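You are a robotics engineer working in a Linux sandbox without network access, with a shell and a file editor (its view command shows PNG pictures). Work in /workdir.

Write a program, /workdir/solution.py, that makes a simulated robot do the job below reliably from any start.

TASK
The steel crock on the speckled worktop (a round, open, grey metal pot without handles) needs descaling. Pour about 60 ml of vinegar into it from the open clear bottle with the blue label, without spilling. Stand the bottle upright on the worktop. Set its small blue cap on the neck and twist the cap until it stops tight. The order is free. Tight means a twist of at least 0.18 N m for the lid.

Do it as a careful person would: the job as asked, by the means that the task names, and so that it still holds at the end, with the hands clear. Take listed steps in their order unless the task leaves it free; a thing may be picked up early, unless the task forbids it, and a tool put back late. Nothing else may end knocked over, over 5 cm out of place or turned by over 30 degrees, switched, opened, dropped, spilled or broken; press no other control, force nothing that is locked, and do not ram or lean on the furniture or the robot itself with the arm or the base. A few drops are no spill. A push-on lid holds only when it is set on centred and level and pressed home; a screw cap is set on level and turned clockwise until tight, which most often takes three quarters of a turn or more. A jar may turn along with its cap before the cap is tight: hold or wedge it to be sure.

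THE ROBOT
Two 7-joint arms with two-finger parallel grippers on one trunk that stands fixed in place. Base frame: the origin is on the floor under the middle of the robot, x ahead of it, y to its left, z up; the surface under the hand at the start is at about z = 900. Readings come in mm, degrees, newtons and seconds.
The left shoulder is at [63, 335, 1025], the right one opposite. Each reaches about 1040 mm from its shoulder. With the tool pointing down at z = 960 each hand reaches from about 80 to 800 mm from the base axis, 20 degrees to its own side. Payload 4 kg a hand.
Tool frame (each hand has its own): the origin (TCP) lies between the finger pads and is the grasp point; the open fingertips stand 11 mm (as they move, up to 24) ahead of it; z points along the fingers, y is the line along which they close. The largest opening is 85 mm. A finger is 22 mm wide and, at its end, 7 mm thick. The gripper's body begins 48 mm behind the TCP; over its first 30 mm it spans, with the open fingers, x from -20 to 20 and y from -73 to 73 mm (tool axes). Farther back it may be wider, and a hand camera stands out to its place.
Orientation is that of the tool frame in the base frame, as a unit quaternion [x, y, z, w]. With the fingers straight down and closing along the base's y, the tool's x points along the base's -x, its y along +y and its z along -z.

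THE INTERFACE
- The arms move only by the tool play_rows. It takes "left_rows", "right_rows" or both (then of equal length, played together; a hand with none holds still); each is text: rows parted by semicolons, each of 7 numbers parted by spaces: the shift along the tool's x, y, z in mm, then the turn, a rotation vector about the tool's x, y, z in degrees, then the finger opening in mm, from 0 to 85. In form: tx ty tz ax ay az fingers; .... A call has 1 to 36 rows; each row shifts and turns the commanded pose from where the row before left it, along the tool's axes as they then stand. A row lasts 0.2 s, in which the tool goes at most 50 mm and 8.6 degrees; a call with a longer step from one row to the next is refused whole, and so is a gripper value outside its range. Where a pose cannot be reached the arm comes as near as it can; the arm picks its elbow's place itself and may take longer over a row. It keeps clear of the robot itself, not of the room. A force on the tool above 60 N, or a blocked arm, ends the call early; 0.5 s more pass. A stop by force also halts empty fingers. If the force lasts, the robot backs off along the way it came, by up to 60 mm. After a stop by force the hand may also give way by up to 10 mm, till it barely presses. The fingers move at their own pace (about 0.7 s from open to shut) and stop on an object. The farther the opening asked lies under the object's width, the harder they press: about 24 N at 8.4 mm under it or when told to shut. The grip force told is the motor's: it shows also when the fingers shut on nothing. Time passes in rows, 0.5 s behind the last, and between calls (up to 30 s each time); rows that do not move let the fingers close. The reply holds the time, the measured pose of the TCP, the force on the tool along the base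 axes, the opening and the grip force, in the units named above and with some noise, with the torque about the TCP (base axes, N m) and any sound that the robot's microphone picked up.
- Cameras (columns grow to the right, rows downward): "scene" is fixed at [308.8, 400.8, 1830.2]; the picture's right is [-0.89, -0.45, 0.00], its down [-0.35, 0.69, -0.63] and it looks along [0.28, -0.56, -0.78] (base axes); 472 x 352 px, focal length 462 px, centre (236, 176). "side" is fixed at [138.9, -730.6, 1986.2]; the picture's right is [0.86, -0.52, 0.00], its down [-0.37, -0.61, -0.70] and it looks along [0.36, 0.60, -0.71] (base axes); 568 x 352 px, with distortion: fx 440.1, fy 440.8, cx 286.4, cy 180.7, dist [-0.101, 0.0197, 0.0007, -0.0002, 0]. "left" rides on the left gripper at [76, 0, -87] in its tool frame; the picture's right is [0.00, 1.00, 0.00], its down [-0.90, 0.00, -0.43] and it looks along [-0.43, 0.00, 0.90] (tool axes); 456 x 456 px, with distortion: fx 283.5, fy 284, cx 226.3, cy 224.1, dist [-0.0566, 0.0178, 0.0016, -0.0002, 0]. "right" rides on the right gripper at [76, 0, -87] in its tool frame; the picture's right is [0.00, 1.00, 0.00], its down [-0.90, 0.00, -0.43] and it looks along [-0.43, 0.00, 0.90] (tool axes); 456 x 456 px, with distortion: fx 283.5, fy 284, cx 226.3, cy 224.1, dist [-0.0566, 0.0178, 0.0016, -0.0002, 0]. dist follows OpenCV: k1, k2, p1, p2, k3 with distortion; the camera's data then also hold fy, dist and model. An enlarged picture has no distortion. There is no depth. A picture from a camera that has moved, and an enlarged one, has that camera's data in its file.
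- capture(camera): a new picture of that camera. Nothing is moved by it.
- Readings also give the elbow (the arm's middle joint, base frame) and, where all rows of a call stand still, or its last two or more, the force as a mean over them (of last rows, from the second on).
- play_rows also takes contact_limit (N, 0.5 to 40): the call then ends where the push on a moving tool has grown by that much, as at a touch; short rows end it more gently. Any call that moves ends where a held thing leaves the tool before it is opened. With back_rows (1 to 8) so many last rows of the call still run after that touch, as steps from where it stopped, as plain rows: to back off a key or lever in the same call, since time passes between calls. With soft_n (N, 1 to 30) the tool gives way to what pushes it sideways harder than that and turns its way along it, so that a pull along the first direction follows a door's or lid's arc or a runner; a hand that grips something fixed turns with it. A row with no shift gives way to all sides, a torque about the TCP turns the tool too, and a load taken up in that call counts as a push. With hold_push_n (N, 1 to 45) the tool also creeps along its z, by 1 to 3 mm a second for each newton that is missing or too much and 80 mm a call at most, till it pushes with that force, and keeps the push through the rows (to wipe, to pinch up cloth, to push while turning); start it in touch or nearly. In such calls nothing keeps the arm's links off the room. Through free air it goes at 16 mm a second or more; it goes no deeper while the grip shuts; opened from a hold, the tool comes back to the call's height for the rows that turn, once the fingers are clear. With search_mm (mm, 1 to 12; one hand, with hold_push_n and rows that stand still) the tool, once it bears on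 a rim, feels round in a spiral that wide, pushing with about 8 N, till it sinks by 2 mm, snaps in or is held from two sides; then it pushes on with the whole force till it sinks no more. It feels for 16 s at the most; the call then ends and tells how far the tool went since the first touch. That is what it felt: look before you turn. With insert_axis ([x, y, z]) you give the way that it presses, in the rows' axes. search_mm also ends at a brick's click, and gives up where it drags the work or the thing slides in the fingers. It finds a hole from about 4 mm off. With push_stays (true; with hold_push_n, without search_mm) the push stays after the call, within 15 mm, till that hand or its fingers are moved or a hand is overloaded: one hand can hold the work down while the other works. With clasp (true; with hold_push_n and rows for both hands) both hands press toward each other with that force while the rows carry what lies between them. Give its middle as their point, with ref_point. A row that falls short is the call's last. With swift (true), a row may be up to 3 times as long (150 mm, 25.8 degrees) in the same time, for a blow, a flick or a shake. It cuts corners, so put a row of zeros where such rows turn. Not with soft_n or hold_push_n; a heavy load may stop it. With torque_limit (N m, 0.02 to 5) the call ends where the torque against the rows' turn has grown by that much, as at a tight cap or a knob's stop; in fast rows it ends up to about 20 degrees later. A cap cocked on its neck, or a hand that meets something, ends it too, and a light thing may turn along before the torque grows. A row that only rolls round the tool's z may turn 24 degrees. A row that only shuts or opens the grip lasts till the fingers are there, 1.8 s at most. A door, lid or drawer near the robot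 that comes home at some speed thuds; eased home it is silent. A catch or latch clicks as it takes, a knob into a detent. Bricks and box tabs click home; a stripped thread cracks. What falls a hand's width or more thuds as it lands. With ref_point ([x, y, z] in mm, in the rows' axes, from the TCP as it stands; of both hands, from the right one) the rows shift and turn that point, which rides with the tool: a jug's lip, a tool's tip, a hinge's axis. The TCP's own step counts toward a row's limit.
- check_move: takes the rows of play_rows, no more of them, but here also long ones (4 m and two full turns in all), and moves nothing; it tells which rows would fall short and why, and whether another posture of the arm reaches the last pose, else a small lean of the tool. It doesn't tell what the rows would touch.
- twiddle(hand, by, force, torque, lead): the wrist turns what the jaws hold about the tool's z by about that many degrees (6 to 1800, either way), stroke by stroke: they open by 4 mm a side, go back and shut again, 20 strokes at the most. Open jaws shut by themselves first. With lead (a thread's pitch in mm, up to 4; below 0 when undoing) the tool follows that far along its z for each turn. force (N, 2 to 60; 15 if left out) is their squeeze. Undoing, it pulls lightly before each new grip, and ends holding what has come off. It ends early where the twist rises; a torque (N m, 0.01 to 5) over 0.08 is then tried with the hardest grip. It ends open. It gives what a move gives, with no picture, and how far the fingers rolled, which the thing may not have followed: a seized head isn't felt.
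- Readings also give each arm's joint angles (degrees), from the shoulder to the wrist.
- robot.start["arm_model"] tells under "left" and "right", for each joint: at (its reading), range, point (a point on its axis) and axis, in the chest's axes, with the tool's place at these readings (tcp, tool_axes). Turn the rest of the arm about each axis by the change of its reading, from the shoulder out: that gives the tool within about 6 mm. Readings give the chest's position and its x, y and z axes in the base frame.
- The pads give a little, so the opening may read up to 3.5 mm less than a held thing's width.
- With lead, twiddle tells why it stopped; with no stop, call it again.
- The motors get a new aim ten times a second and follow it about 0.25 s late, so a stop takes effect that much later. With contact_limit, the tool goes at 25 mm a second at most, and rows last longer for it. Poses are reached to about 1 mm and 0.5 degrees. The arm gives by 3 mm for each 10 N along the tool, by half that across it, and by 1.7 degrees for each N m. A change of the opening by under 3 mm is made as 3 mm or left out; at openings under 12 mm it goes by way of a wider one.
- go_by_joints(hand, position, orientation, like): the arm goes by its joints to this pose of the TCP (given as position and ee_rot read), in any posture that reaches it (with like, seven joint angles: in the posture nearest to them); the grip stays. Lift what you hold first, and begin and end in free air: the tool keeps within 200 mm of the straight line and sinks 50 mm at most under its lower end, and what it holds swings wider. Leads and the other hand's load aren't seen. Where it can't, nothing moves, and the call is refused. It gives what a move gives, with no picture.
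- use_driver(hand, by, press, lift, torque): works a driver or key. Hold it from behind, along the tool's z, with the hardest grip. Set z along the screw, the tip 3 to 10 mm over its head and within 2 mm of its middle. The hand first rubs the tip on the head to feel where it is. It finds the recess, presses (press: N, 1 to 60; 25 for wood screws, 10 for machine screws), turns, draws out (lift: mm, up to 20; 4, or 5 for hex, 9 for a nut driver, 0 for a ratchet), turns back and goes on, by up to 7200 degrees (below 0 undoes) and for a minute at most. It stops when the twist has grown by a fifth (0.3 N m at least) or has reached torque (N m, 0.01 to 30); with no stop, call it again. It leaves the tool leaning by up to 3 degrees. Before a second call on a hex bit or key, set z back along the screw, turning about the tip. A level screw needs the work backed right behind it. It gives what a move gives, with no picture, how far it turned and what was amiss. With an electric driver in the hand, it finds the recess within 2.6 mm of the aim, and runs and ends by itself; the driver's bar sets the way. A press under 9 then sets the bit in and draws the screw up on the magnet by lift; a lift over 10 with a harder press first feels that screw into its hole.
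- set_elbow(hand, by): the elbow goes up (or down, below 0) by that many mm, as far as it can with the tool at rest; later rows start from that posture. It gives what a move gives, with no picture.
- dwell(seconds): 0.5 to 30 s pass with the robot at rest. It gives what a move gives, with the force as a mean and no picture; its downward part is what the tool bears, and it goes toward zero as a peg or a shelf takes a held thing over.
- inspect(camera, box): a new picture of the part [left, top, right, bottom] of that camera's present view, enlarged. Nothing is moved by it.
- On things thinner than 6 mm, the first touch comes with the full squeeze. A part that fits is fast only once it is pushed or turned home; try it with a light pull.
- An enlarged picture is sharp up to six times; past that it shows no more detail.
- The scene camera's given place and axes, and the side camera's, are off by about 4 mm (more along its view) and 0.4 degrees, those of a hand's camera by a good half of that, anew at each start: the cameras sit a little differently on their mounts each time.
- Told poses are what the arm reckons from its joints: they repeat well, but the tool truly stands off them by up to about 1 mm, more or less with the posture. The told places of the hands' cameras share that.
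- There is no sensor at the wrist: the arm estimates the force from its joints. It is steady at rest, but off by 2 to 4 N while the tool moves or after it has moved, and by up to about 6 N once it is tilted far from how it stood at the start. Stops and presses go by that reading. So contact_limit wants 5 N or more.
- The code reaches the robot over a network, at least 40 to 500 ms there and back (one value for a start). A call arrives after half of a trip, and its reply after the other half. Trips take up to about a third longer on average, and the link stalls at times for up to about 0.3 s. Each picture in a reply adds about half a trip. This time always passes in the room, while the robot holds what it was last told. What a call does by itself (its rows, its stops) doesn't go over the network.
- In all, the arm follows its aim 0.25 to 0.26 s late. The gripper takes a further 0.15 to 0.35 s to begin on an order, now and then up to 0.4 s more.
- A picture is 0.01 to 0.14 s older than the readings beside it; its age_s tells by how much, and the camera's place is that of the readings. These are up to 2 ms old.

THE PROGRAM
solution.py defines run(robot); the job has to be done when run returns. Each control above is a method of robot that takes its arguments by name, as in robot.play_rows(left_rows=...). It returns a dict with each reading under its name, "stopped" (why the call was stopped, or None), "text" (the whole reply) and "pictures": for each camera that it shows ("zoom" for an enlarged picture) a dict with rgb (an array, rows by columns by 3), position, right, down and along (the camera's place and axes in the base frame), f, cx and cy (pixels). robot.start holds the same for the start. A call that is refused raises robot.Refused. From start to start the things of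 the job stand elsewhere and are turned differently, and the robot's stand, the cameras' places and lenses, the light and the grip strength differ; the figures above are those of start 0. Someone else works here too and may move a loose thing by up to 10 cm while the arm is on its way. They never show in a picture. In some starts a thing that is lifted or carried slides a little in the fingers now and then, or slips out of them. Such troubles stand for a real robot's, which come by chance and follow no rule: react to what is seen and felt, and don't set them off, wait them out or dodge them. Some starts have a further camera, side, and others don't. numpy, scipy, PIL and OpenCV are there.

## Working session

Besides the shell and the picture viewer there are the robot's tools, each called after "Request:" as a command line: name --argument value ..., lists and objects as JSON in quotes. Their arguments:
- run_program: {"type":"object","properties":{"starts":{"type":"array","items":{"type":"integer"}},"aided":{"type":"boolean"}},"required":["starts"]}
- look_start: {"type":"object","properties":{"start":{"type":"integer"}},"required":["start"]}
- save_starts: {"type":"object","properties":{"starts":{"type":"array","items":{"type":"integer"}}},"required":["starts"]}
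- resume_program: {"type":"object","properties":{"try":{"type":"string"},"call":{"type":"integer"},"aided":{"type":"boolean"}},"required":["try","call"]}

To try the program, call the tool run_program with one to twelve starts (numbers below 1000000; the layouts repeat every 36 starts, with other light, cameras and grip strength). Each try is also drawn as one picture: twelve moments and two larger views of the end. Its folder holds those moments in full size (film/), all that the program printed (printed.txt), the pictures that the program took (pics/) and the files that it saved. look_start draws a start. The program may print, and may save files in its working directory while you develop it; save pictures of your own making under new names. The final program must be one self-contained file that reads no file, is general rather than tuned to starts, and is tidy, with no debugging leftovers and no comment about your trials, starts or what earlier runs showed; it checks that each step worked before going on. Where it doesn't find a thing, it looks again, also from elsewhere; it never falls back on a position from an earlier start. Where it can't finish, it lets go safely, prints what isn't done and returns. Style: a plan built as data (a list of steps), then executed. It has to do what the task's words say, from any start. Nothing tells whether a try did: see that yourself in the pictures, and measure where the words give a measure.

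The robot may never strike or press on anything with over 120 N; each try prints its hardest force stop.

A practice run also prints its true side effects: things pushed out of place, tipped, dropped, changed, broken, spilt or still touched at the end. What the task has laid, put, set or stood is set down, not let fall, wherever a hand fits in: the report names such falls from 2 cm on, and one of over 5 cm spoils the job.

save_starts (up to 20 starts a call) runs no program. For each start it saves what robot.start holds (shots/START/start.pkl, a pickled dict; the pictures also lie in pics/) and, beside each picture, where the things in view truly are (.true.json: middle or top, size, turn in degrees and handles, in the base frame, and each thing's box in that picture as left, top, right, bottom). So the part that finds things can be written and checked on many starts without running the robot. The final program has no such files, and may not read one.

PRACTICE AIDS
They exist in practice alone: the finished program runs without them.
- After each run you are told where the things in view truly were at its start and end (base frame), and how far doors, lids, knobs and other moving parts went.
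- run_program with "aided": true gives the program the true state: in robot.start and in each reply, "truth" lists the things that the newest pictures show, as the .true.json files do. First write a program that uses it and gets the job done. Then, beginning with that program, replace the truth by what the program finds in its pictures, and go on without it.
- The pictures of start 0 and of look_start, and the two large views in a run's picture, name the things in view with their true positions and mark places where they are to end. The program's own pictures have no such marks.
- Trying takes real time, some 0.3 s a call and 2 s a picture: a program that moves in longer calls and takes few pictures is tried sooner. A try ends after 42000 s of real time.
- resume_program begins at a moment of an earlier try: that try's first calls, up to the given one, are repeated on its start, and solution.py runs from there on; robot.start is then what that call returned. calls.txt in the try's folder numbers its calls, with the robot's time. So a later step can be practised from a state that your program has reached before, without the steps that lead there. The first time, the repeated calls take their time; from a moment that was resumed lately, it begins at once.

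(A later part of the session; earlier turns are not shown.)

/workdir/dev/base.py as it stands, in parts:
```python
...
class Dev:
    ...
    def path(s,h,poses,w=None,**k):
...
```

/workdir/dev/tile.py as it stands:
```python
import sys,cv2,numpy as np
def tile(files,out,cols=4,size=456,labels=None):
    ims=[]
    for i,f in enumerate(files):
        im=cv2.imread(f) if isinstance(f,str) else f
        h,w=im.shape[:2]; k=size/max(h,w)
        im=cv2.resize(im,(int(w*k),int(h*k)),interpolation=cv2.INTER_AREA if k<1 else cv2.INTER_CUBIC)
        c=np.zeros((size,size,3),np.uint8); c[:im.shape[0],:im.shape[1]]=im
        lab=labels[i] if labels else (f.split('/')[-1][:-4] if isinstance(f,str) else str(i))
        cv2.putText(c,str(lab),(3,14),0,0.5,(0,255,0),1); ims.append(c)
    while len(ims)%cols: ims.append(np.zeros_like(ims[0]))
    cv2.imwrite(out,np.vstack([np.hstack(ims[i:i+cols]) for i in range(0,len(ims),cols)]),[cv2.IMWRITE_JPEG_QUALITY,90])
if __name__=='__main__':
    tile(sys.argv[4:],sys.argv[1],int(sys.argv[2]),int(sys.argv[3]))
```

View /workdir/runs/026_start5326/film.png

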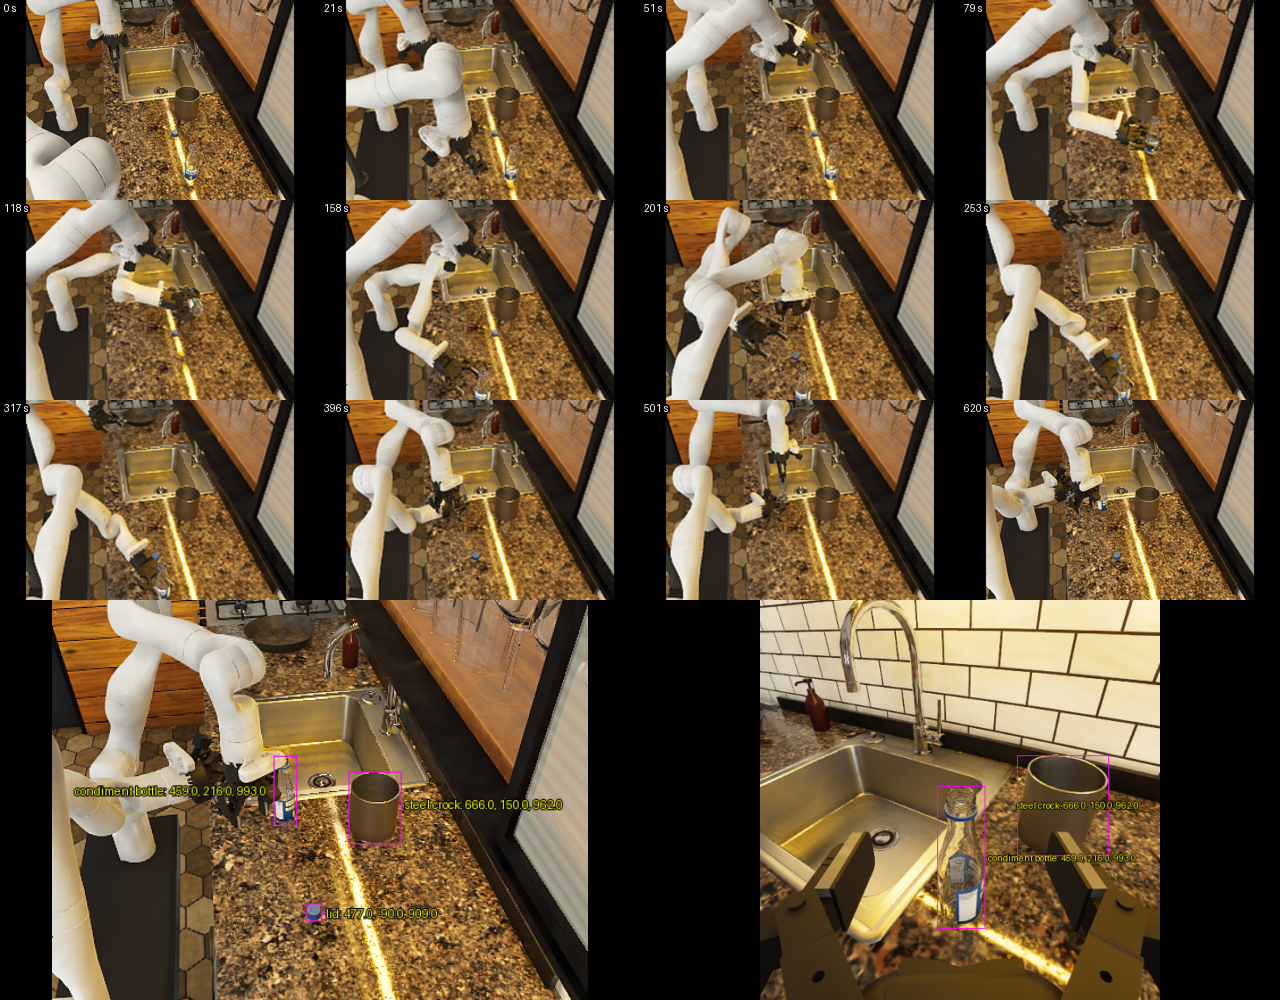

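```bash
cd /workdir && python3 - <<'EOF'
import sys; sys.path.insert(0,'dev')
from tile import tile
d='runs/026_start5326/pics/'
ns=[101,105,192,202,206,211,212,220,221,229,238,247]
tile([d+f'{n:03d}_zoom.png' for n in ns],'v/x.png',4,380,[str(n) for n in ns])
EOF
```

```text
(no output)
```

View /workdir/v/x.png

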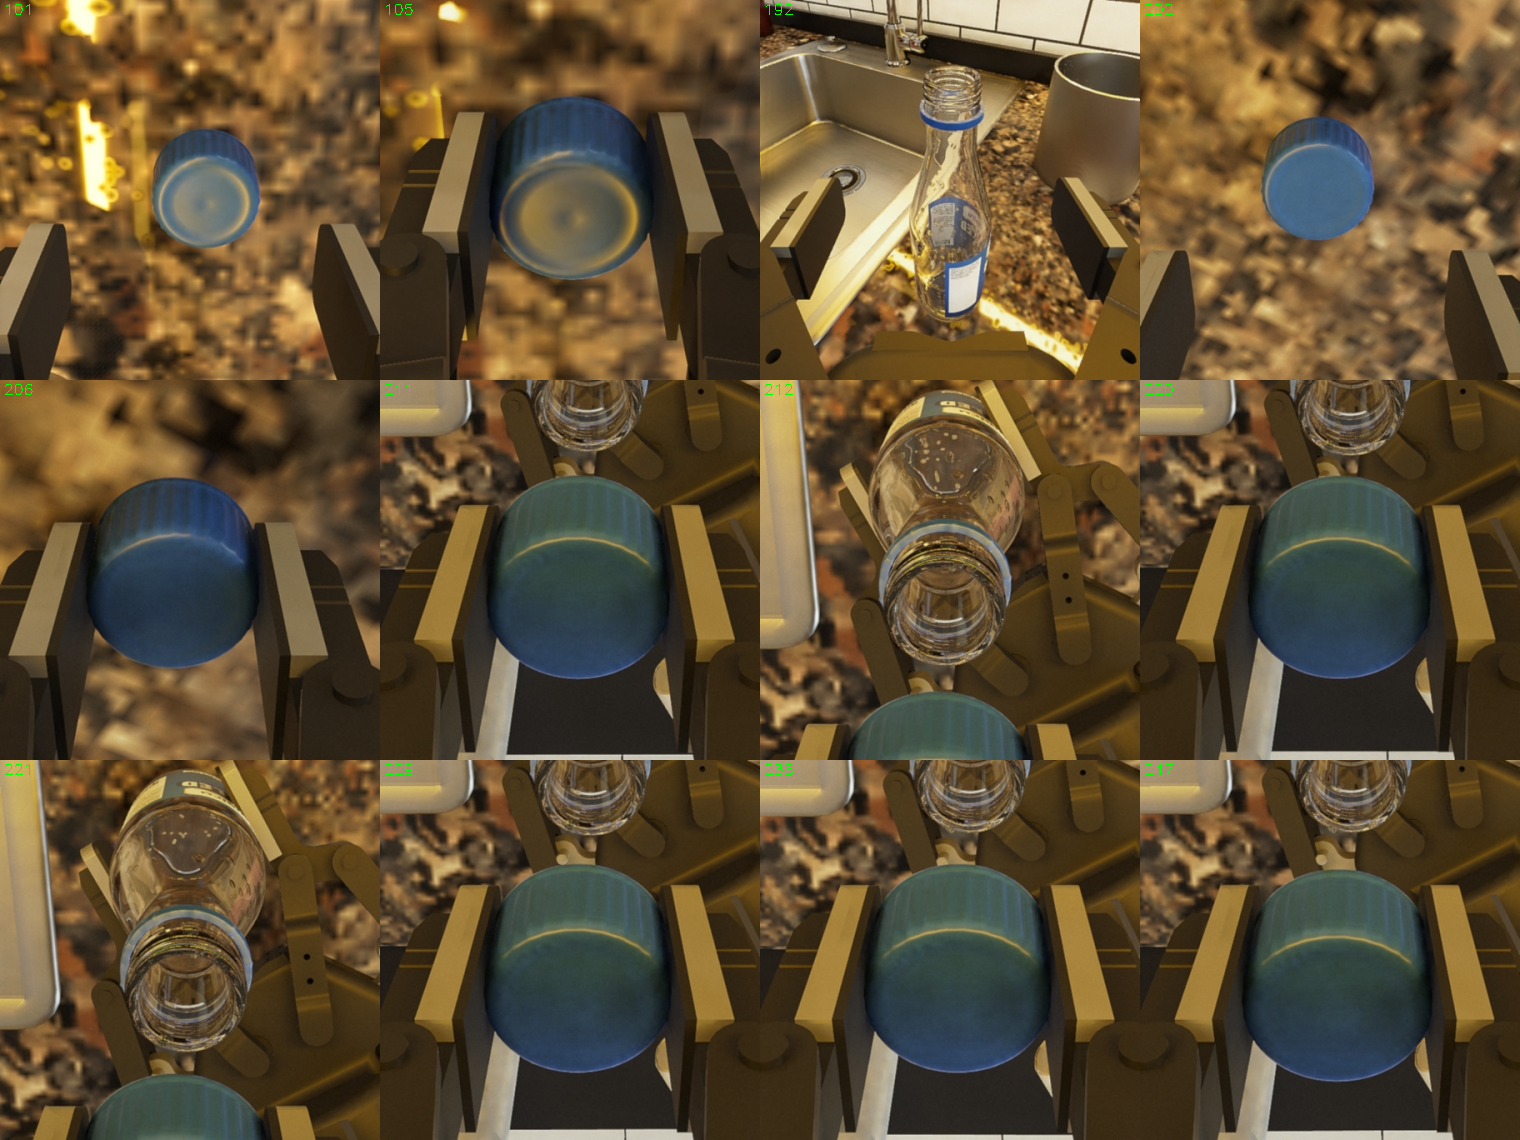

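```bash
cd /workdir; ls; ls runs | tail -40; wc -l src/*.py
```

```text
bak
build.sh
dev
mont.py
pics
runs
shots
solution.py
src
start0
summ.py
v
023_start4287
023_start4325
023_start4366
023_start4407
023_start4451
023_start4477
023_start4520
023_start4564
023_start4604
023_start4643
024_start4604
024_start4681
024_start4718
024_start4756
024_start4795
024_start4833
024_start4871
024_start4910
024_start4949
024_start4987
024_start5026
024_start5065
025_start4604
025_start4681
025_start4718
025_start4756
025_start4795
025_start4833
025_start4871
025_start4910
025_start4949
025_start4987
025_start5026
025_start5065
026_start5112
026_start5151
026_start5194
026_start5239
026_start5281
026_start5326
  406 src/core.py
   82 src/picture.py
  101 src/plan.py
  108 src/rig.py
  661 src/steps.py
  228 src/vision.py
 1586 total
```

```bash
cd /workdir; cat src/plan.py src/steps.py
```

```text
# ---------------------------------------------------------------- planning

def share_hidden(eyes, points, centres, radii):
    """For each eye, the share of the points that lie behind one of the balls."""
    to_points, to_balls = points - eyes[:, None], centres - eyes[:, None]
    along = unit(to_points) @ to_balls.transpose(0, 2, 1)
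    nearest = np.clip(along, 0, np.linalg.norm(to_points, axis=-1, keepdims=True))
    return ((to_balls ** 2).sum(-1)[:, None] + nearest * (nearest - 2 * along) < radii ** 2).any(-1).mean(-1)


def plan_view(arm, q, sides, target, room, in_the_way):
    """The handiest posture with the camera so far to its own side, and the target not behind the balls."""
    eyes = np.array([(x, np.sign(arm.point[0, 1]) * (side + off), z, abs(off) / 400 + abs(x - 325) / 600)
                     for side in sides for off in (-70, 0, 70) for x in (250, 325, 400, 475) for z in (1320, 1390)])
    eyes[:, 3] += 1.5 * share_hidden(eyes[:, :3], target + heading(np.arange(0, 360, 15)) * CROCK_R, *in_the_way)
    routes = Routes(arm, np.vstack([q, arm.seeds(14)])).fork(eye=eyes, roll=[0, 180])
    routes.jump(*looking(routes["eye"][:, :3], target, routes["roll"]), room)
    routes.cost += routes["eye"][:, 3] + np.abs(routes.q - q).sum(1) / 900
    return routes.winner()


def plan_grasp(arm, bottle, room, room_without_bottle):
    """Routes that come down before the bottle, slide round it and lift it."""
    routes = Routes(arm, arm.seeds(40)).fork(grasp_yaw=np.arange(-135, 136, 15))
    routes.jump(*Grip().approach(bottle, routes["grasp_yaw"])[0], room)
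    routes.go(Grip().approach(bottle, routes["grasp_yaw"])[1:-1], room)
    return routes.go([Grip().upright(bottle, routes["grasp_yaw"], lift) for lift in (0, LOW_LIFT)], room_without_bottle)


def plan_carry(routes, grip, goal, room):
    """Grow routes that carry the bottle over goal(routes), low down where the way is free."""
    routes.fork(lift=[LOW_LIFT, HIGH_LIFT])
    routes.keep(np.abs(routes["yaw"] - bearing(routes.axes[..., 2])) < 110)
    routes.cost += (routes["lift"] - LOW_LIFT) / 250
    way = grip.carry(routes.p, routes.axes, goal(routes), routes["yaw"], routes["lift"])
    return routes.go(way, room, 2 * BOTTLE_R, grip.balls())


def plan_pour(routes, grip, crock, room):
    """Grow routes that carry the bottle beside the crock, pour and come upright again."""
    def beside(routes):
        return grip.beside(crock, routes["yaw"], routes["side"])

    plan_carry(routes.fork(yaw=np.arange(-120, 121, 15), side=[-1, 1]), grip, beside, room)
    routes.cost += 0.4 * (beside(routes)[:, 1] > room.sink - BOTTLE_R)
    routes.go([grip.pouring(crock, routes["yaw"], routes["side"], READY_ROLL)], room, 2 * BOTTLE_R, grip.balls())
    routes.notes["ready"] = routes.q
    way = [grip.pouring(crock, routes["yaw"], routes["side"], roll) for roll in (FULL_ROLL, READY_ROLL)]
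    return routes.go(way + [grip.upright(beside(routes), routes["yaw"], LOW_LIFT)], room, 2 * BOTTLE_R, grip.balls())


def plan_set_down(routes, grip, spots, room):
    """Grow routes that stand the bottle on one of the spots (x, y, cost) and draw back from it."""
    routes.fork(spot=spots, yaw=np.arange(-135, 136, 15))
    routes.cost += routes["spot"][:, 2]
    plan_carry(routes, grip, lambda routes: routes["spot"], room)
    routes.go([grip.upright(routes["spot"], routes["yaw"])], room)
    routes.notes["holding"] = routes.q
    return routes.go(Grip().approach(routes["spot"], routes["yaw"])[-2::-1], room)


def plan_fetch(arm, cap, room, yaws, pitches):
    """Routes that come down on the cap and lift it, with the hand upright if it can be."""
    routes = Routes(arm, arm.seeds(12)).fork(yaw=yaws, pitch=pitches, veer=[-45, 0, 45])
    routes.cost += np.abs(routes["veer"]) / 500
    routes.notes["above"] = at_height(cap, TOP + 215) + heading(bearing(arm.point[0] - cap) + routes["veer"]) * 140
    routes.jump(routes["above"], tool_axes(routes["yaw"], routes["pitch"]), room, CAP_OPEN)
    p, axes = pinching(cap, routes["yaw"], routes["pitch"])
    return routes.go([(p + UP * lift, axes) for lift in (CAP_HOVER, 8, CAP_HOVER)], room, CAP_OPEN)


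def plan_righting(routes, top, tips, spots, room):
    """Grow routes that lay a fallen cap on a spot with its top more upward, or at least toward the arm."""
    def new_top():
        axes = tool_axes(routes["yaw"] + routes["swivel"], routes["pitch"] + routes["tip"])
        return np.einsum("nij,nj->ni", axes, top @ routes.axes)

    routes.fork(tip=tips, swivel=[0])
    routes.keep((np.abs(routes["pitch"] + routes["tip"] - 78) < 46) & (new_top()[:, 2] > top[2] - 0.5))
    routes.best(50).fork(spot=spots, swivel=np.arange(-150, 151, 30))
    toward_arm = heading(bearing(routes.arm.point[0] - routes["spot"]))
    routes.cost += routes["spot"][:, 2] - (new_top() * (2 * UP + 0.4 * toward_arm)).sum(1)
    p, axes = laying(routes["spot"], routes["yaw"] + routes["swivel"], routes["pitch"] + routes["tip"])
    way = [p + UP * CAP_HOVER, p + UP * 5, p + UP * CAP_HOVER, routes["above"]]
    return routes.go([(point, axes) for point in way], room, CAP_OPEN)


def plan_twist(routes, bottle, room):
    """Grow routes that set the cap on the neck, with room for the wrist to roll through a stroke."""
    routes.cost += np.abs(routes["pitch"] - 90) / 80
    routes.best(60).go([(routes["above"], routes.axes)], room, CAP_OPEN).fork(swivel=np.arange(-120, 121, 30))
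    yaw, pitch = routes["yaw"] + routes["swivel"], routes["pitch"]
    routes.notes["neck_yaw"] = yaw
    p, axes = over_ring(bottle, yaw, pitch)
    neck = at_height(bottle, TOP + CAP_SEATED)
    way = [(at_height(routes.p, p[:, 2]), routes.axes), (p, axes)]
    way += [pinching(neck, yaw - turn, pitch) for turn in (0, FIRST_TURN)]
    way += [pinching(neck + UP * 15, yaw + turn) for turn in (0, STROKE)]
    return routes.go(way, room, CAP_OPEN)


# ---------------------------------------------------------------- what is known of the room

Looks = namedtuple("Looks", "height radius sure again")


class Scene:
    """Where the things stand, and the ways to look for them."""

    # A close-up's middle and radius; the score that finds a thing, and the one that confirms it.
    LOOKS = {"bottle": Looks(115, 110, 0.55, 0.4), "crock": Looks(115, 130, 0.55, 0.4), "cap": Looks(9, 55, 0.6, 0.4)}
    # The radii of the balls that cover a thing, by their heights.
    COVER = {"bottle": {15: 34, 45: 34, 75: 34, 110: 32, 140: 26, 170: 22},
             "crock": {15: 70, 60: 70, 110: 70}, "cap": {8: 24}}
    # Which camera, how far to its own side, and the x and y that it looks at.
    SURVEY = [("right", 520, 430, -520), ("left", 60, 430, 60), ("right", 330, 430, -330),
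              ("left", 170, 720, 170), ("right", 170, 720, -170)]

    def __init__(self, rig):
        self.rig, self.worktop = rig, None
        self.place, self.missing = {}, set(SIZE)
        self.cap_top, self.cap_views = UP, None

    def room(self, hand, without=(), avoid=None, floor=TOP):
        """What this hand has to keep clear of; `avoid` are balls that stand for the other arm."""
        top = self.worktop
        front, sink, clutter = (top.front, top.sink, top.clutter) if top else (270, 150, [])
        things = [(*foot[:2], SIZE[name][0] + 8 * (name == "crock"), SIZE[name][1])
                  for name, foot in self.place.items() if name not in without]
        return Room(front, sink, things + clutter, avoid or self.rig.balls(OTHER[hand]), floor)

    def balls(self, *names):
        """Balls that cover these things."""
        return [(self.place[name] + np.outer(list(self.COVER[name]), UP), np.array(list(self.COVER[name].values())))
                for name in names if name in self.place]

    def candidates(self, hand, name, picture):
        """Where a thing may be: where it last was, then wherever the whole picture suggests."""
        if name not in self.missing:
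            yield self.place[name]
        picture = (picture or self.rig.capture(hand)).hiding(self.balls("bottle") if name == "cap" else [])
        yield from (foot for foot, score in guesses(picture, name, (600, -100), (330, 600), 2) if score > 0.2)

    def sight(self, hand, name, picture=None):
        """Whether this hand's camera shows the thing from where it is; its place is kept."""
        looks, confirmed = self.LOOKS[name], False
        for guess in self.candidates(hand, name, picture):
            middle, (centres, radii) = guess + UP * looks.height, self.rig.balls(OTHER[hand])
            close_up = self.rig.close_up(hand, middle, looks.radius)
            nearer = (centres - middle) @ (close_up.position - middle) > 0
            close_up = close_up.hiding([(centres[nearer], radii[nearer])])
            for foot, score in guesses(close_up, name, guess, (24, 24), 1):
                if name == "cap" and self.cap_views is not None:
                    foot, score = self.judge_cap(close_up, foot)
                if score > looks.sure:
                    self.place[name] = foot
                    self.missing.discard(name)
                    return True
                confirmed |= name not in self.missing and score > looks.again and apart(foot, self.place[name]) < 20
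        return confirmed

    def lose_cap(self):
        """From here on the cap has to be looked for anew, and it may lie any way up."""
        self.missing.add("cap")
        self.cap_views = []

    def judge_cap(self, picture, guess):
        """The place and score of a cap that may have fallen over; all views of it tell where its top points."""
        feet, scores, closed = fallen_cap(picture, guess)
        if scores.max() <= self.LOOKS["cap"].sure:
            return guess, scores.max()
        self.cap_views = [view for view in self.cap_views if apart(view[0], guess) < 20]
        self.cap_views.append((guess, np.array([scores, closed]) / np.linalg.norm(picture.position - guess)))
        all_scores, all_closed = sum(view[1] for view in self.cap_views)
        best = np.argmax(all_scores)
        self.cap_top = CAP_AXES[best] * np.copysign(1, all_closed[best])
        return feet[best], scores.max()

    def swing(self, hand, q):
        return self.rig.swing(hand, q, self.room(hand, floor=TOP + BOTTLE_H))

    def look_from(self, hand, sides, target, avoid=None, in_the_way=None):
        """Point this hand's camera at a target, from about one of these distances to its own side."""
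        rig, room = self.rig, self.room(hand, avoid=avoid, floor=TOP + BOTTLE_H)
        others = [name for name, foot in self.place.items() if apart(foot, target) > 20]
        centres, radii = zip(in_the_way or rig.balls(OTHER[hand]), *self.balls(*others))
        view = plan_view(rig.arm[hand], rig.joints(hand), sides, target, room, (np.vstack(centres), np.hstack(radii)))
        return view is not None and self.swing(hand, view["posture"])

    def survey(self):
        """Look over the whole worktop for the things, its edges and whatever else stands on it."""
        pictures = []
        for hand, *view in [(hand,) for hand in SIDE] + self.SURVEY:
            if not view or self.look_from(hand, view[:1], at_height(view[1:], TOP)):
                pictures.append(self.rig.capture(hand))
                for name in SIZE:
                    if name in self.missing:
                        self.sight(hand, name, pictures[-1])
        return pictures

    def search(self, name, hands, avoid=None):
        """Look for a thing from other places until it shows."""
        for side in 330, 520, 130:
            for hand in hands:
                targets = [self.place[name]] if name in self.place else []
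                if len(hands) > 1 or not targets:
                    targets += [(720, SIDE[hand] * side / 2), (450, SIDE[hand] * side * 0.8)]
                for target in targets:
                    target = at_height(target, TOP + SIZE[name][1])
                    if self.look_from(hand, [side], target, avoid) and self.sight(hand, name):
                        return True
        self.missing.add(name)
        return False

    def spots(self, thing, also=()):
        """Bare places on the worktop, well inside its edges, that this thing could be put on."""
        spots = at_height([(self.worktop.front + x, y) for x in range(65, 300, 40) for y in range(-480, 300, 50)], TOP)
        spots = np.vstack([spots, *also])
        bare = self.worktop.room_at(spots[:, :2]) > 50
        for name, foot in self.place.items():
            bare &= name == thing or apart(spots, foot) > SIZE[name][0] + 70
        return spots[bare]


# ---------------------------------------------------------------- the job

class Job:
    """The steps of the job, and the state that they share."""

    def __init__(self, robot):
        self.rig = Rig(robot)
        self.scene = Scene(self.rig)
        self.holder, self.helper = SIDE
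        self.mishaps = Counter()
        self.way_out = {hand: [] for hand in SIDE}
        self.grip = self.label = self.stood_at = None
        self.levels, self.surface, self.poured = [], None, False
        self.pour_route = self.stand_route = None
        self.cap_route = self.cap_held = None

    # -- both hands

    def withdraw(self, hand):
        """Open the hand and take it back the way that it came."""
        way, self.way_out[hand] = self.way_out[hand], []
        if way:
            self.rig.fingers(hand, OPEN if hand == self.holder else CAP_OPEN)
            self.rig.slide(hand, *way, shift=18)

    def free_hands(self):
        """Put down what the hands hold and take them clear."""
        if self.has_cap():
            self.put_cap_back()
        self.cap_held = None
        self.withdraw(self.helper)
        if self.grip and self.rig.holds(self.holder, BOTTLE_R):
            self.put_bottle_down()
        self.grip = None
        self.withdraw(self.holder)

    def find_things(self):
        scene = self.scene
        if not scene.worktop:
            pictures = scene.survey()
            scene.worktop = Worktop([picture.hiding(scene.balls(*SIZE)) for picture in pictures])
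        for name in SIZE:
            if name in scene.missing and not scene.search(name, SIDE) and (name != "cap" or self.poured):
                raise Failed(f"the {name} is not to be seen")

    def swept(self, hand, route):
        """Balls that cover an arm now and along a route."""
        centres, radii = self.rig.arm[hand].balls(np.vstack([route["trace"], self.rig.joints(hand)]), OPEN)
        return centres.reshape(-1, 3), np.tile(radii, len(centres)) + 30

    def choose_hand(self, plan):
        """The hand with the best route by this plan, if the other one makes way; and that route."""
        options = []
        for hand in SIDE:
            route = plan(hand, (self.rig.arm[OTHER[hand]].point[:2], np.full(2, 70.0)))
            if route:
                options.append((route["worth"] - 0.3 * self.mishaps[hand], hand, route))
        if not options:
            raise Failed("neither hand has a free way")
< truncated lines 286-465 >
...on the nearest bare place."""
        here = self.scene.place["bottle"]
        spots = np.vstack([self.scene.spots("bottle", [here]), self.stood_at])
        spots[:, 2] = apart(spots, here) / 150
        route = plan_set_down(self.held(), self.grip, spots, self.scene.room(self.holder, ["bottle"])).winner()
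        yaw = bearing(self.rig.pose(self.holder)[1][:, 2])
        self.set_down(route or {"spot": here if self.scene.worktop.room_at([here[:2]]) > 30 else self.stood_at,
                                "yaw": yaw, "lift": LOW_LIFT})

    def plan_cap(self, bottle, holding):
        """The helper's route with the cap, while the holder, in this posture, steadies the bottle."""
        centres, radii = self.rig.arm[self.holder].balls(holding, 2 * BOTTLE_R)
        room = self.scene.room(self.helper, ["bottle", "cap"], (centres[0], radii))
        room.cylinders.append((*bottle[:2], BOTTLE_R, BOTTLE_H))
        routes = plan_fetch(self.rig.arm[self.helper], self.scene.place["cap"], room, ALL_ROUND, [90, 78, 102, 66, 114])
        wrist = len(Arm.LINKS) + 2
        room = self.scene.room(self.helper, ["bottle", "cap"], (centres[0, :wrist], radii[:wrist]))
        return plan_twist(routes, bottle, room).winner()

    def choose_place(self):
        """Find a place for the bottle where the helper can reach both the cap and the neck."""
        scene = self.scene
        scene.sight(self.helper, "cap")
        spots = np.vstack([scene.spots("bottle"), self.stood_at])
        reach = apart(spots, self.rig.arm[self.helper].point[0])
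        spots[:, 2] = np.maximum(reach - 540, 0) / 300 + apart(spots, scene.place["bottle"]) / 1200
        routes = plan_set_down(self.held(), self.grip, spots, scene.room(self.holder, ["bottle"]))
        options = []
        while len(routes) and len(options) < (5 if any(worth > 1.6 for worth, _ in options) else 14):
            route = routes.winner()
            with_cap = self.plan_cap(route["spot"], route["holding"]) if "cap" in scene.place else route
            options.append((route["worth"] + (with_cap["worth"] if with_cap else -3), route))
            routes.keep(apart(routes["spot"], route["spot"]) + np.abs(routes["yaw"] - route["yaw"]) > 60)
        if not options:
            self.mishaps[self.holder] += 1
            raise Failed("there is no free way to a place for the bottle")
        self.stand_route = max(options, key=lambda option: option[0])[1]

    def stand_bottle(self):
        self.set_down(self.stand_route)

    def steady_bottle(self):
        yaw = bearing(self.rig.pose(self.holder)[1][:, 2])
        self.rig.move(self.holder, self.way_out[self.holder][0], shift=15)
        self.close_on_bottle(yaw)

    # -- the cap

    def cap_at(self, guess):
        """Where the helper's camera shows the cap, near a guess and at its height."""
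        return fit(self.rig.close_up(self.helper, guess + UP * 9, 36), "cap", guess, (8, 8, 0), 2)[0]

    def cap_shift(self):
        """How far the held cap shows off the place where it was taken."""
        p, axes = self.rig.pose(self.helper)
        foot = p + axes @ self.cap_held
        return self.cap_at(foot) - foot

    def has_cap(self):
        return self.cap_held is not None and self.rig.holds(self.helper, CAP_R)

    def check_cap(self):
        if not self.rig.holds(self.helper, CAP_R):
            raise Failed("the cap is not in the fingers")

    def pinch_cap(self, route):
        """Come down over the cap along the route, look at it, shut the fingers on it and lift it a little."""
        rig, scene, hand = self.rig, self.scene, self.helper
        self.cap_route, planned, top = route, scene.place["cap"], scene.cap_top
        rig.fingers(hand, CAP_OPEN)
        if not scene.swing(hand, route["posture"]):
            raise Failed("there is no free way to the cap")
        p, axes = pinching(planned, route["yaw"], route["pitch"])
        self.way_out[hand] = [(p + UP * CAP_HOVER, axes), (route["above"], axes)]
        rig.move(hand, self.way_out[hand][0], shift=20)
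        if not scene.sight(hand, "cap"):
            scene.missing.add("cap")
            raise Failed("the cap is not where it was")
        cap = scene.place["cap"]
        if apart(cap, planned) > 20 or scene.cap_top @ top < 0.97:
            raise Failed("the cap lies otherwise now")
        p, axes = pinching(cap, route["yaw"], route["pitch"])
        rig.move(hand, (p + UP * 28, axes), shift=10)
        rig.slide(hand, (p, axes), shift=4, contact_limit=8)
        rig.fingers(hand, SHUT)
        scene.lose_cap()
        self.check_cap()
        p, axes = rig.pose(hand)
        self.cap_held = axes.T @ (self.cap_at(cap) - p)
        rig.move(hand, self.way_out[hand][0], shift=8)
        self.way_out[hand] = self.way_out[hand][1:]
        self.check_cap()

    def plan_cap_turn(self, hand, avoid):
        """This hand's route to give a fallen cap a quarter turn, or else to lay it down handier for one."""
        scene, arm = self.scene, self.rig.arm[hand]
        cap, top, room = scene.place["cap"], scene.cap_top, scene.room(hand, ["cap"], avoid)
        yaws = ALL_ROUND if abs(top[2]) > 0.5 else bearing(top) + np.array([0, 180])
        spots = np.vstack([scene.spots("cap"), cap])
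        spots[:, 2] = np.abs(apart(spots, arm.point[0]) - 500) / 800 + apart(spots, cap) / 2000
        spots = spots[np.argsort(spots[:, 2])[:6]]
        for pitches, tips in ([33, 123], [-90, 90]), ([90, 66, 114], [0]):
            route = plan_righting(plan_fetch(arm, cap, room, yaws, pitches), top, tips, spots, room).winner()
            if route:
                return route
        return None

    def turn_cap_over(self):
        """Take the cap across its sides and lay it down with its top nearer to up."""
        rig, scene = self.rig, self.scene
        hand, route = self.choose_hand(self.plan_cap_turn)
        self.helper, self.holder = hand, OTHER[hand]
        if not scene.look_from(self.holder, [530, 330], scene.place["cap"], self.swept(hand, route)):
            self.mishaps[hand] += 1
            raise Failed("the other arm is in the way")
        self.pinch_cap(route)
        p, axes = laying(route["spot"], route["yaw"] + route["swivel"], route["pitch"] + route["tip"])
        self.way_out[hand] = [(route["above"], axes)]
        rig.move(hand, (p + UP * CAP_HOVER, axes), (p + UP * 12, axes), shift=12)
        rig.slide(hand, (p - UP * 12, axes), shift=1.5, contact_limit=6)
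        self.way_out[hand].insert(0, (p + UP * CAP_HOVER, axes))
        scene.place["cap"], self.cap_held = at_height(route["spot"], TOP), None
        self.withdraw(hand)

    def right_cap(self):
        """Look at a cap that has been let fall with both cameras, and turn it until its top is up."""
        scene = self.scene
        for _ in range(5):
            if scene.cap_views is None:
                return
            for hand in self.holder, self.helper:
                if scene.look_from(hand, [330, 130, 530], scene.place["cap"]):
                    scene.sight(hand, "cap")
            if "cap" in scene.missing:
                raise Failed("the cap is not to be seen")
            if scene.cap_top[2] > 0.5:
                return
            self.turn_cap_over()
        raise Failed("the cap stays the wrong way up")

    def take_cap(self):
        scene, hand = self.scene, self.helper
        if self.has_cap():
            return
        self.cap_held = None
        self.withdraw(hand)
        if "cap" in scene.missing and not (scene.sight(hand, "cap") or scene.search("cap", [hand])):
            raise Failed("the cap is not to be seen", "free the hands")
        if scene.cap_top[2] < 0.5:
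            raise Failed("the cap has fallen over", "free the hands")
        route = self.plan_cap(scene.place["bottle"], self.rig.joints(self.holder))
        if not route:
            self.mishaps[self.holder] += 1
            raise Failed("there is no free way with the cap", "free the hands")
        self.pinch_cap(route)
        self.rig.move(hand, *self.way_out[hand], shift=15)
        self.check_cap()

    def put_cap_back(self):
        rig, hand, route = self.rig, self.helper, self.cap_route
        p, axes = pinching(self.scene.place["cap"], route["yaw"], route["pitch"])
        rig.slide(hand, *self.way_out[hand], (route["above"], axes), (p + UP * 20, axes), shift=15)
        rig.slide(hand, (p - UP * 3, axes), shift=2, contact_limit=6)
        self.way_out[hand] = [(p + UP * CAP_HOVER, axes), (route["above"], axes)]

    def cap_takes(self):
        """Turn the cap a little and pull it lightly; on the thread it takes the bottle and the holder along."""
        rig, hand = self.rig, self.helper

        def hands_apart():
            return rig.pose(hand)[0][2] - rig.pose(self.holder)[0][2]

        p, axes = rig.pose(hand)
        turned = Rotation.from_rotvec(-UP * FIRST_TURN, degrees=True).as_matrix() @ axes
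        rig.slide(hand, (p + (axes - turned) @ self.cap_held - UP * 2, turned), turn=3)
        before, (p, axes) = hands_apart(), rig.pose(hand)
        rig.slide(hand, (p + UP * PULL, axes), shift=3)
        if hands_apart() - before > PULL / 4:
            return False
        p, axes = rig.pose(hand)
        rig.slide(hand, (p - UP * (PULL - 2), axes), shift=3)
        return True

    def seat_cap(self):
        """Line the cap up with the ring on the neck, and let it feel its way down onto the thread."""
        rig, hand, yaw, bottle = self.rig, self.helper, self.cap_route["neck_yaw"], self.scene.place["bottle"]
        over, axes = over_ring(bottle, yaw, self.cap_route["pitch"])
        p, now = rig.pose(hand)
        self.way_out[hand] = [(over, axes)]
        rig.move(hand, (at_height(p, over[2]), now), (over, axes), shift=15)
        self.check_cap()
        # A cap that seems shifted may have slid sideways or upward, so half of the shift is believed.
        tries = self.mishaps["seat"]
        aside = heading(yaw) * (0, 4, -4)[tries % 3] - self.cap_shift() / 2
        neck, score = fit(rig.close_up(hand, bottle + UP * RING_HIGH, 45), "bottle", bottle, (16, 16, 0), 2)
        on_rim = at_height((neck if score > 0.3 else bottle) + aside, TOP + CAP_ON_RIM) - axes @ self.cap_held
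        rig.move(hand, (on_rim + UP * 22, axes), (on_rim + UP * 8, axes), shift=8)
        rig.slide(hand, (on_rim - UP * 24, axes), shift=2, contact_limit=6)
        self.check_cap()
        if tries or on_rim[2] - rig.pose(hand)[0][2] < 8:
            rig.play(hand, [rig.pose(hand)] * 2, hold_push_n=6, search_mm=4, insert_axis=(axes.T @ -UP).tolist())
        if not self.cap_takes():
            self.mishaps["seat"] += 1
            raise Failed("the cap did not take on the thread")
        self.cap_held, self.scene.place["cap"] = None, bottle

    def cap_on_neck(self, hand, score):
        """Where the cap shows on the neck, and how well."""
        foot = self.scene.place["bottle"] + UP * CAP_SEATED
        return fit(self.rig.close_up(hand, foot + UP * 5, 45), "cap", foot, (14, 14, 0), 2, score)

    def find_cap_axis(self):
        """Look at the cap from both ends of a stroke, so that the camera's own error drops out."""
        rig, hand, yaw = self.rig, self.helper, self.cap_route["neck_yaw"]
        rig.fingers(hand, CAP_OPEN)
        p, axes = rig.pose(hand)
        rig.move(hand, (at_height(p, TOP + CAP_SEATED + 40), axes), shift=8)
        seen = []
        for turn in 0, STROKE:
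            rig.move(hand, pinching(self.scene.place["bottle"] + UP * (CAP_SEATED + 15), yaw + turn), turn=8)
            seen.append(self.cap_on_neck(hand, capped_score)[0])
        return (seen[0] + seen[1]) / 2 + np.cross(UP, seen[1] - seen[0]) / (2 * np.tan(np.radians(STROKE / 2)))

    def stroke(self, foot, by, pace, torque):
        """Grip the cap anew and turn it clockwise; gives the angle, and whether the twist ended it."""
        rig, hand, yaw = self.rig, self.helper, self.cap_route["neck_yaw"] + STROKE
        rig.fingers(hand, CAP_LOOSE)
        rig.move(hand, pinching(foot, yaw), shift=8, turn=8)
        rig.fingers(hand, SHUT)
        if not rig.holds(hand, CAP_R):
            raise Failed("the cap is not on the neck", "take the cap")
        p, axes = rig.pose(hand)
        poses = [(p, tool_axes(yaw - angle, 90.0)) for angle in np.arange(pace, by + 1, pace)]
        stopped = rig.play(hand, poses, hold_push_n=4, torque_limit=torque)
        return turn_between(axes, rig.pose(hand)[1])[2], "torque" in (stopped or "")

    def tighten_cap(self):
        """Turn until the twist stops the wrist, and stops it again at once with a fresh grip."""
        foot, turned, was_stopped = self.find_cap_axis(), 0.0, False
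        for _ in range(9):
            angle, stopped = self.stroke(foot, STROKE, 8, 0.35)
            turned += angle
            if stopped and was_stopped and angle < 30:
                break
            was_stopped = stopped
        else:
            raise Failed("the cap turns without getting tight")
        self.stroke(foot, 12, 1.5, 0.5)

    def let_go(self):
        self.withdraw(self.helper)
        self.withdraw(self.holder)
        if self.cap_on_neck(self.holder, cap_score)[1] < 0.35:
            raise Failed("the capped bottle does not show where it stood")


Step = namedtuple("Step", "name do tries back")

PLAN = [
    Step("free the hands", Job.free_hands, 4, "free the hands"),
    Step("find the things", Job.find_things, 2, "find the things"),
    Step("turn the cap the right way up", Job.right_cap, 5, "free the hands"),
    Step("take the bottle", Job.take_bottle, 8, "free the hands"),
    Step("carry the bottle to the crock", Job.carry_to_crock, 6, "free the hands"),
    Step("choose a place for the bottle", Job.choose_place, 3, "free the hands"),
    Step("pour 60 ml into the crock", Job.pour, 5, "free the hands"),
    Step("stand the bottle on the worktop", Job.stand_bottle, 5, "free the hands"),
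    Step("steady the bottle", Job.steady_bottle, 3, "free the hands"),
    Step("take the cap", Job.take_cap, 8, "take the cap"),
    Step("set the cap on the neck", Job.seat_cap, 6, "take the cap"),
    Step("twist the cap tight", Job.tighten_cap, 3, "twist the cap tight"),
    Step("let go", Job.let_go, 1, "let go"),
]


def run(robot):
    job, names, failures = Job(robot), [step.name for step in PLAN], Counter()
    index = reached = 0
    while index < len(PLAN):
        step = PLAN[index]
        try:
            step.do(job)
            index += 1
            reached = max(reached, index)
        except Failed as failure:
            print(f"{step.name}: {failure}")
            failures[step.name] += 1
            if failures[step.name] >= step.tries:
                break
            index = names.index(failure.back or step.back)
    else:
        print("Done.")
        return
    try:
        job.free_hands()
    except Failed as failure:
        print(f"letting go: {failure}")
    print("Not done:", "; ".join(names[reached:]))
```

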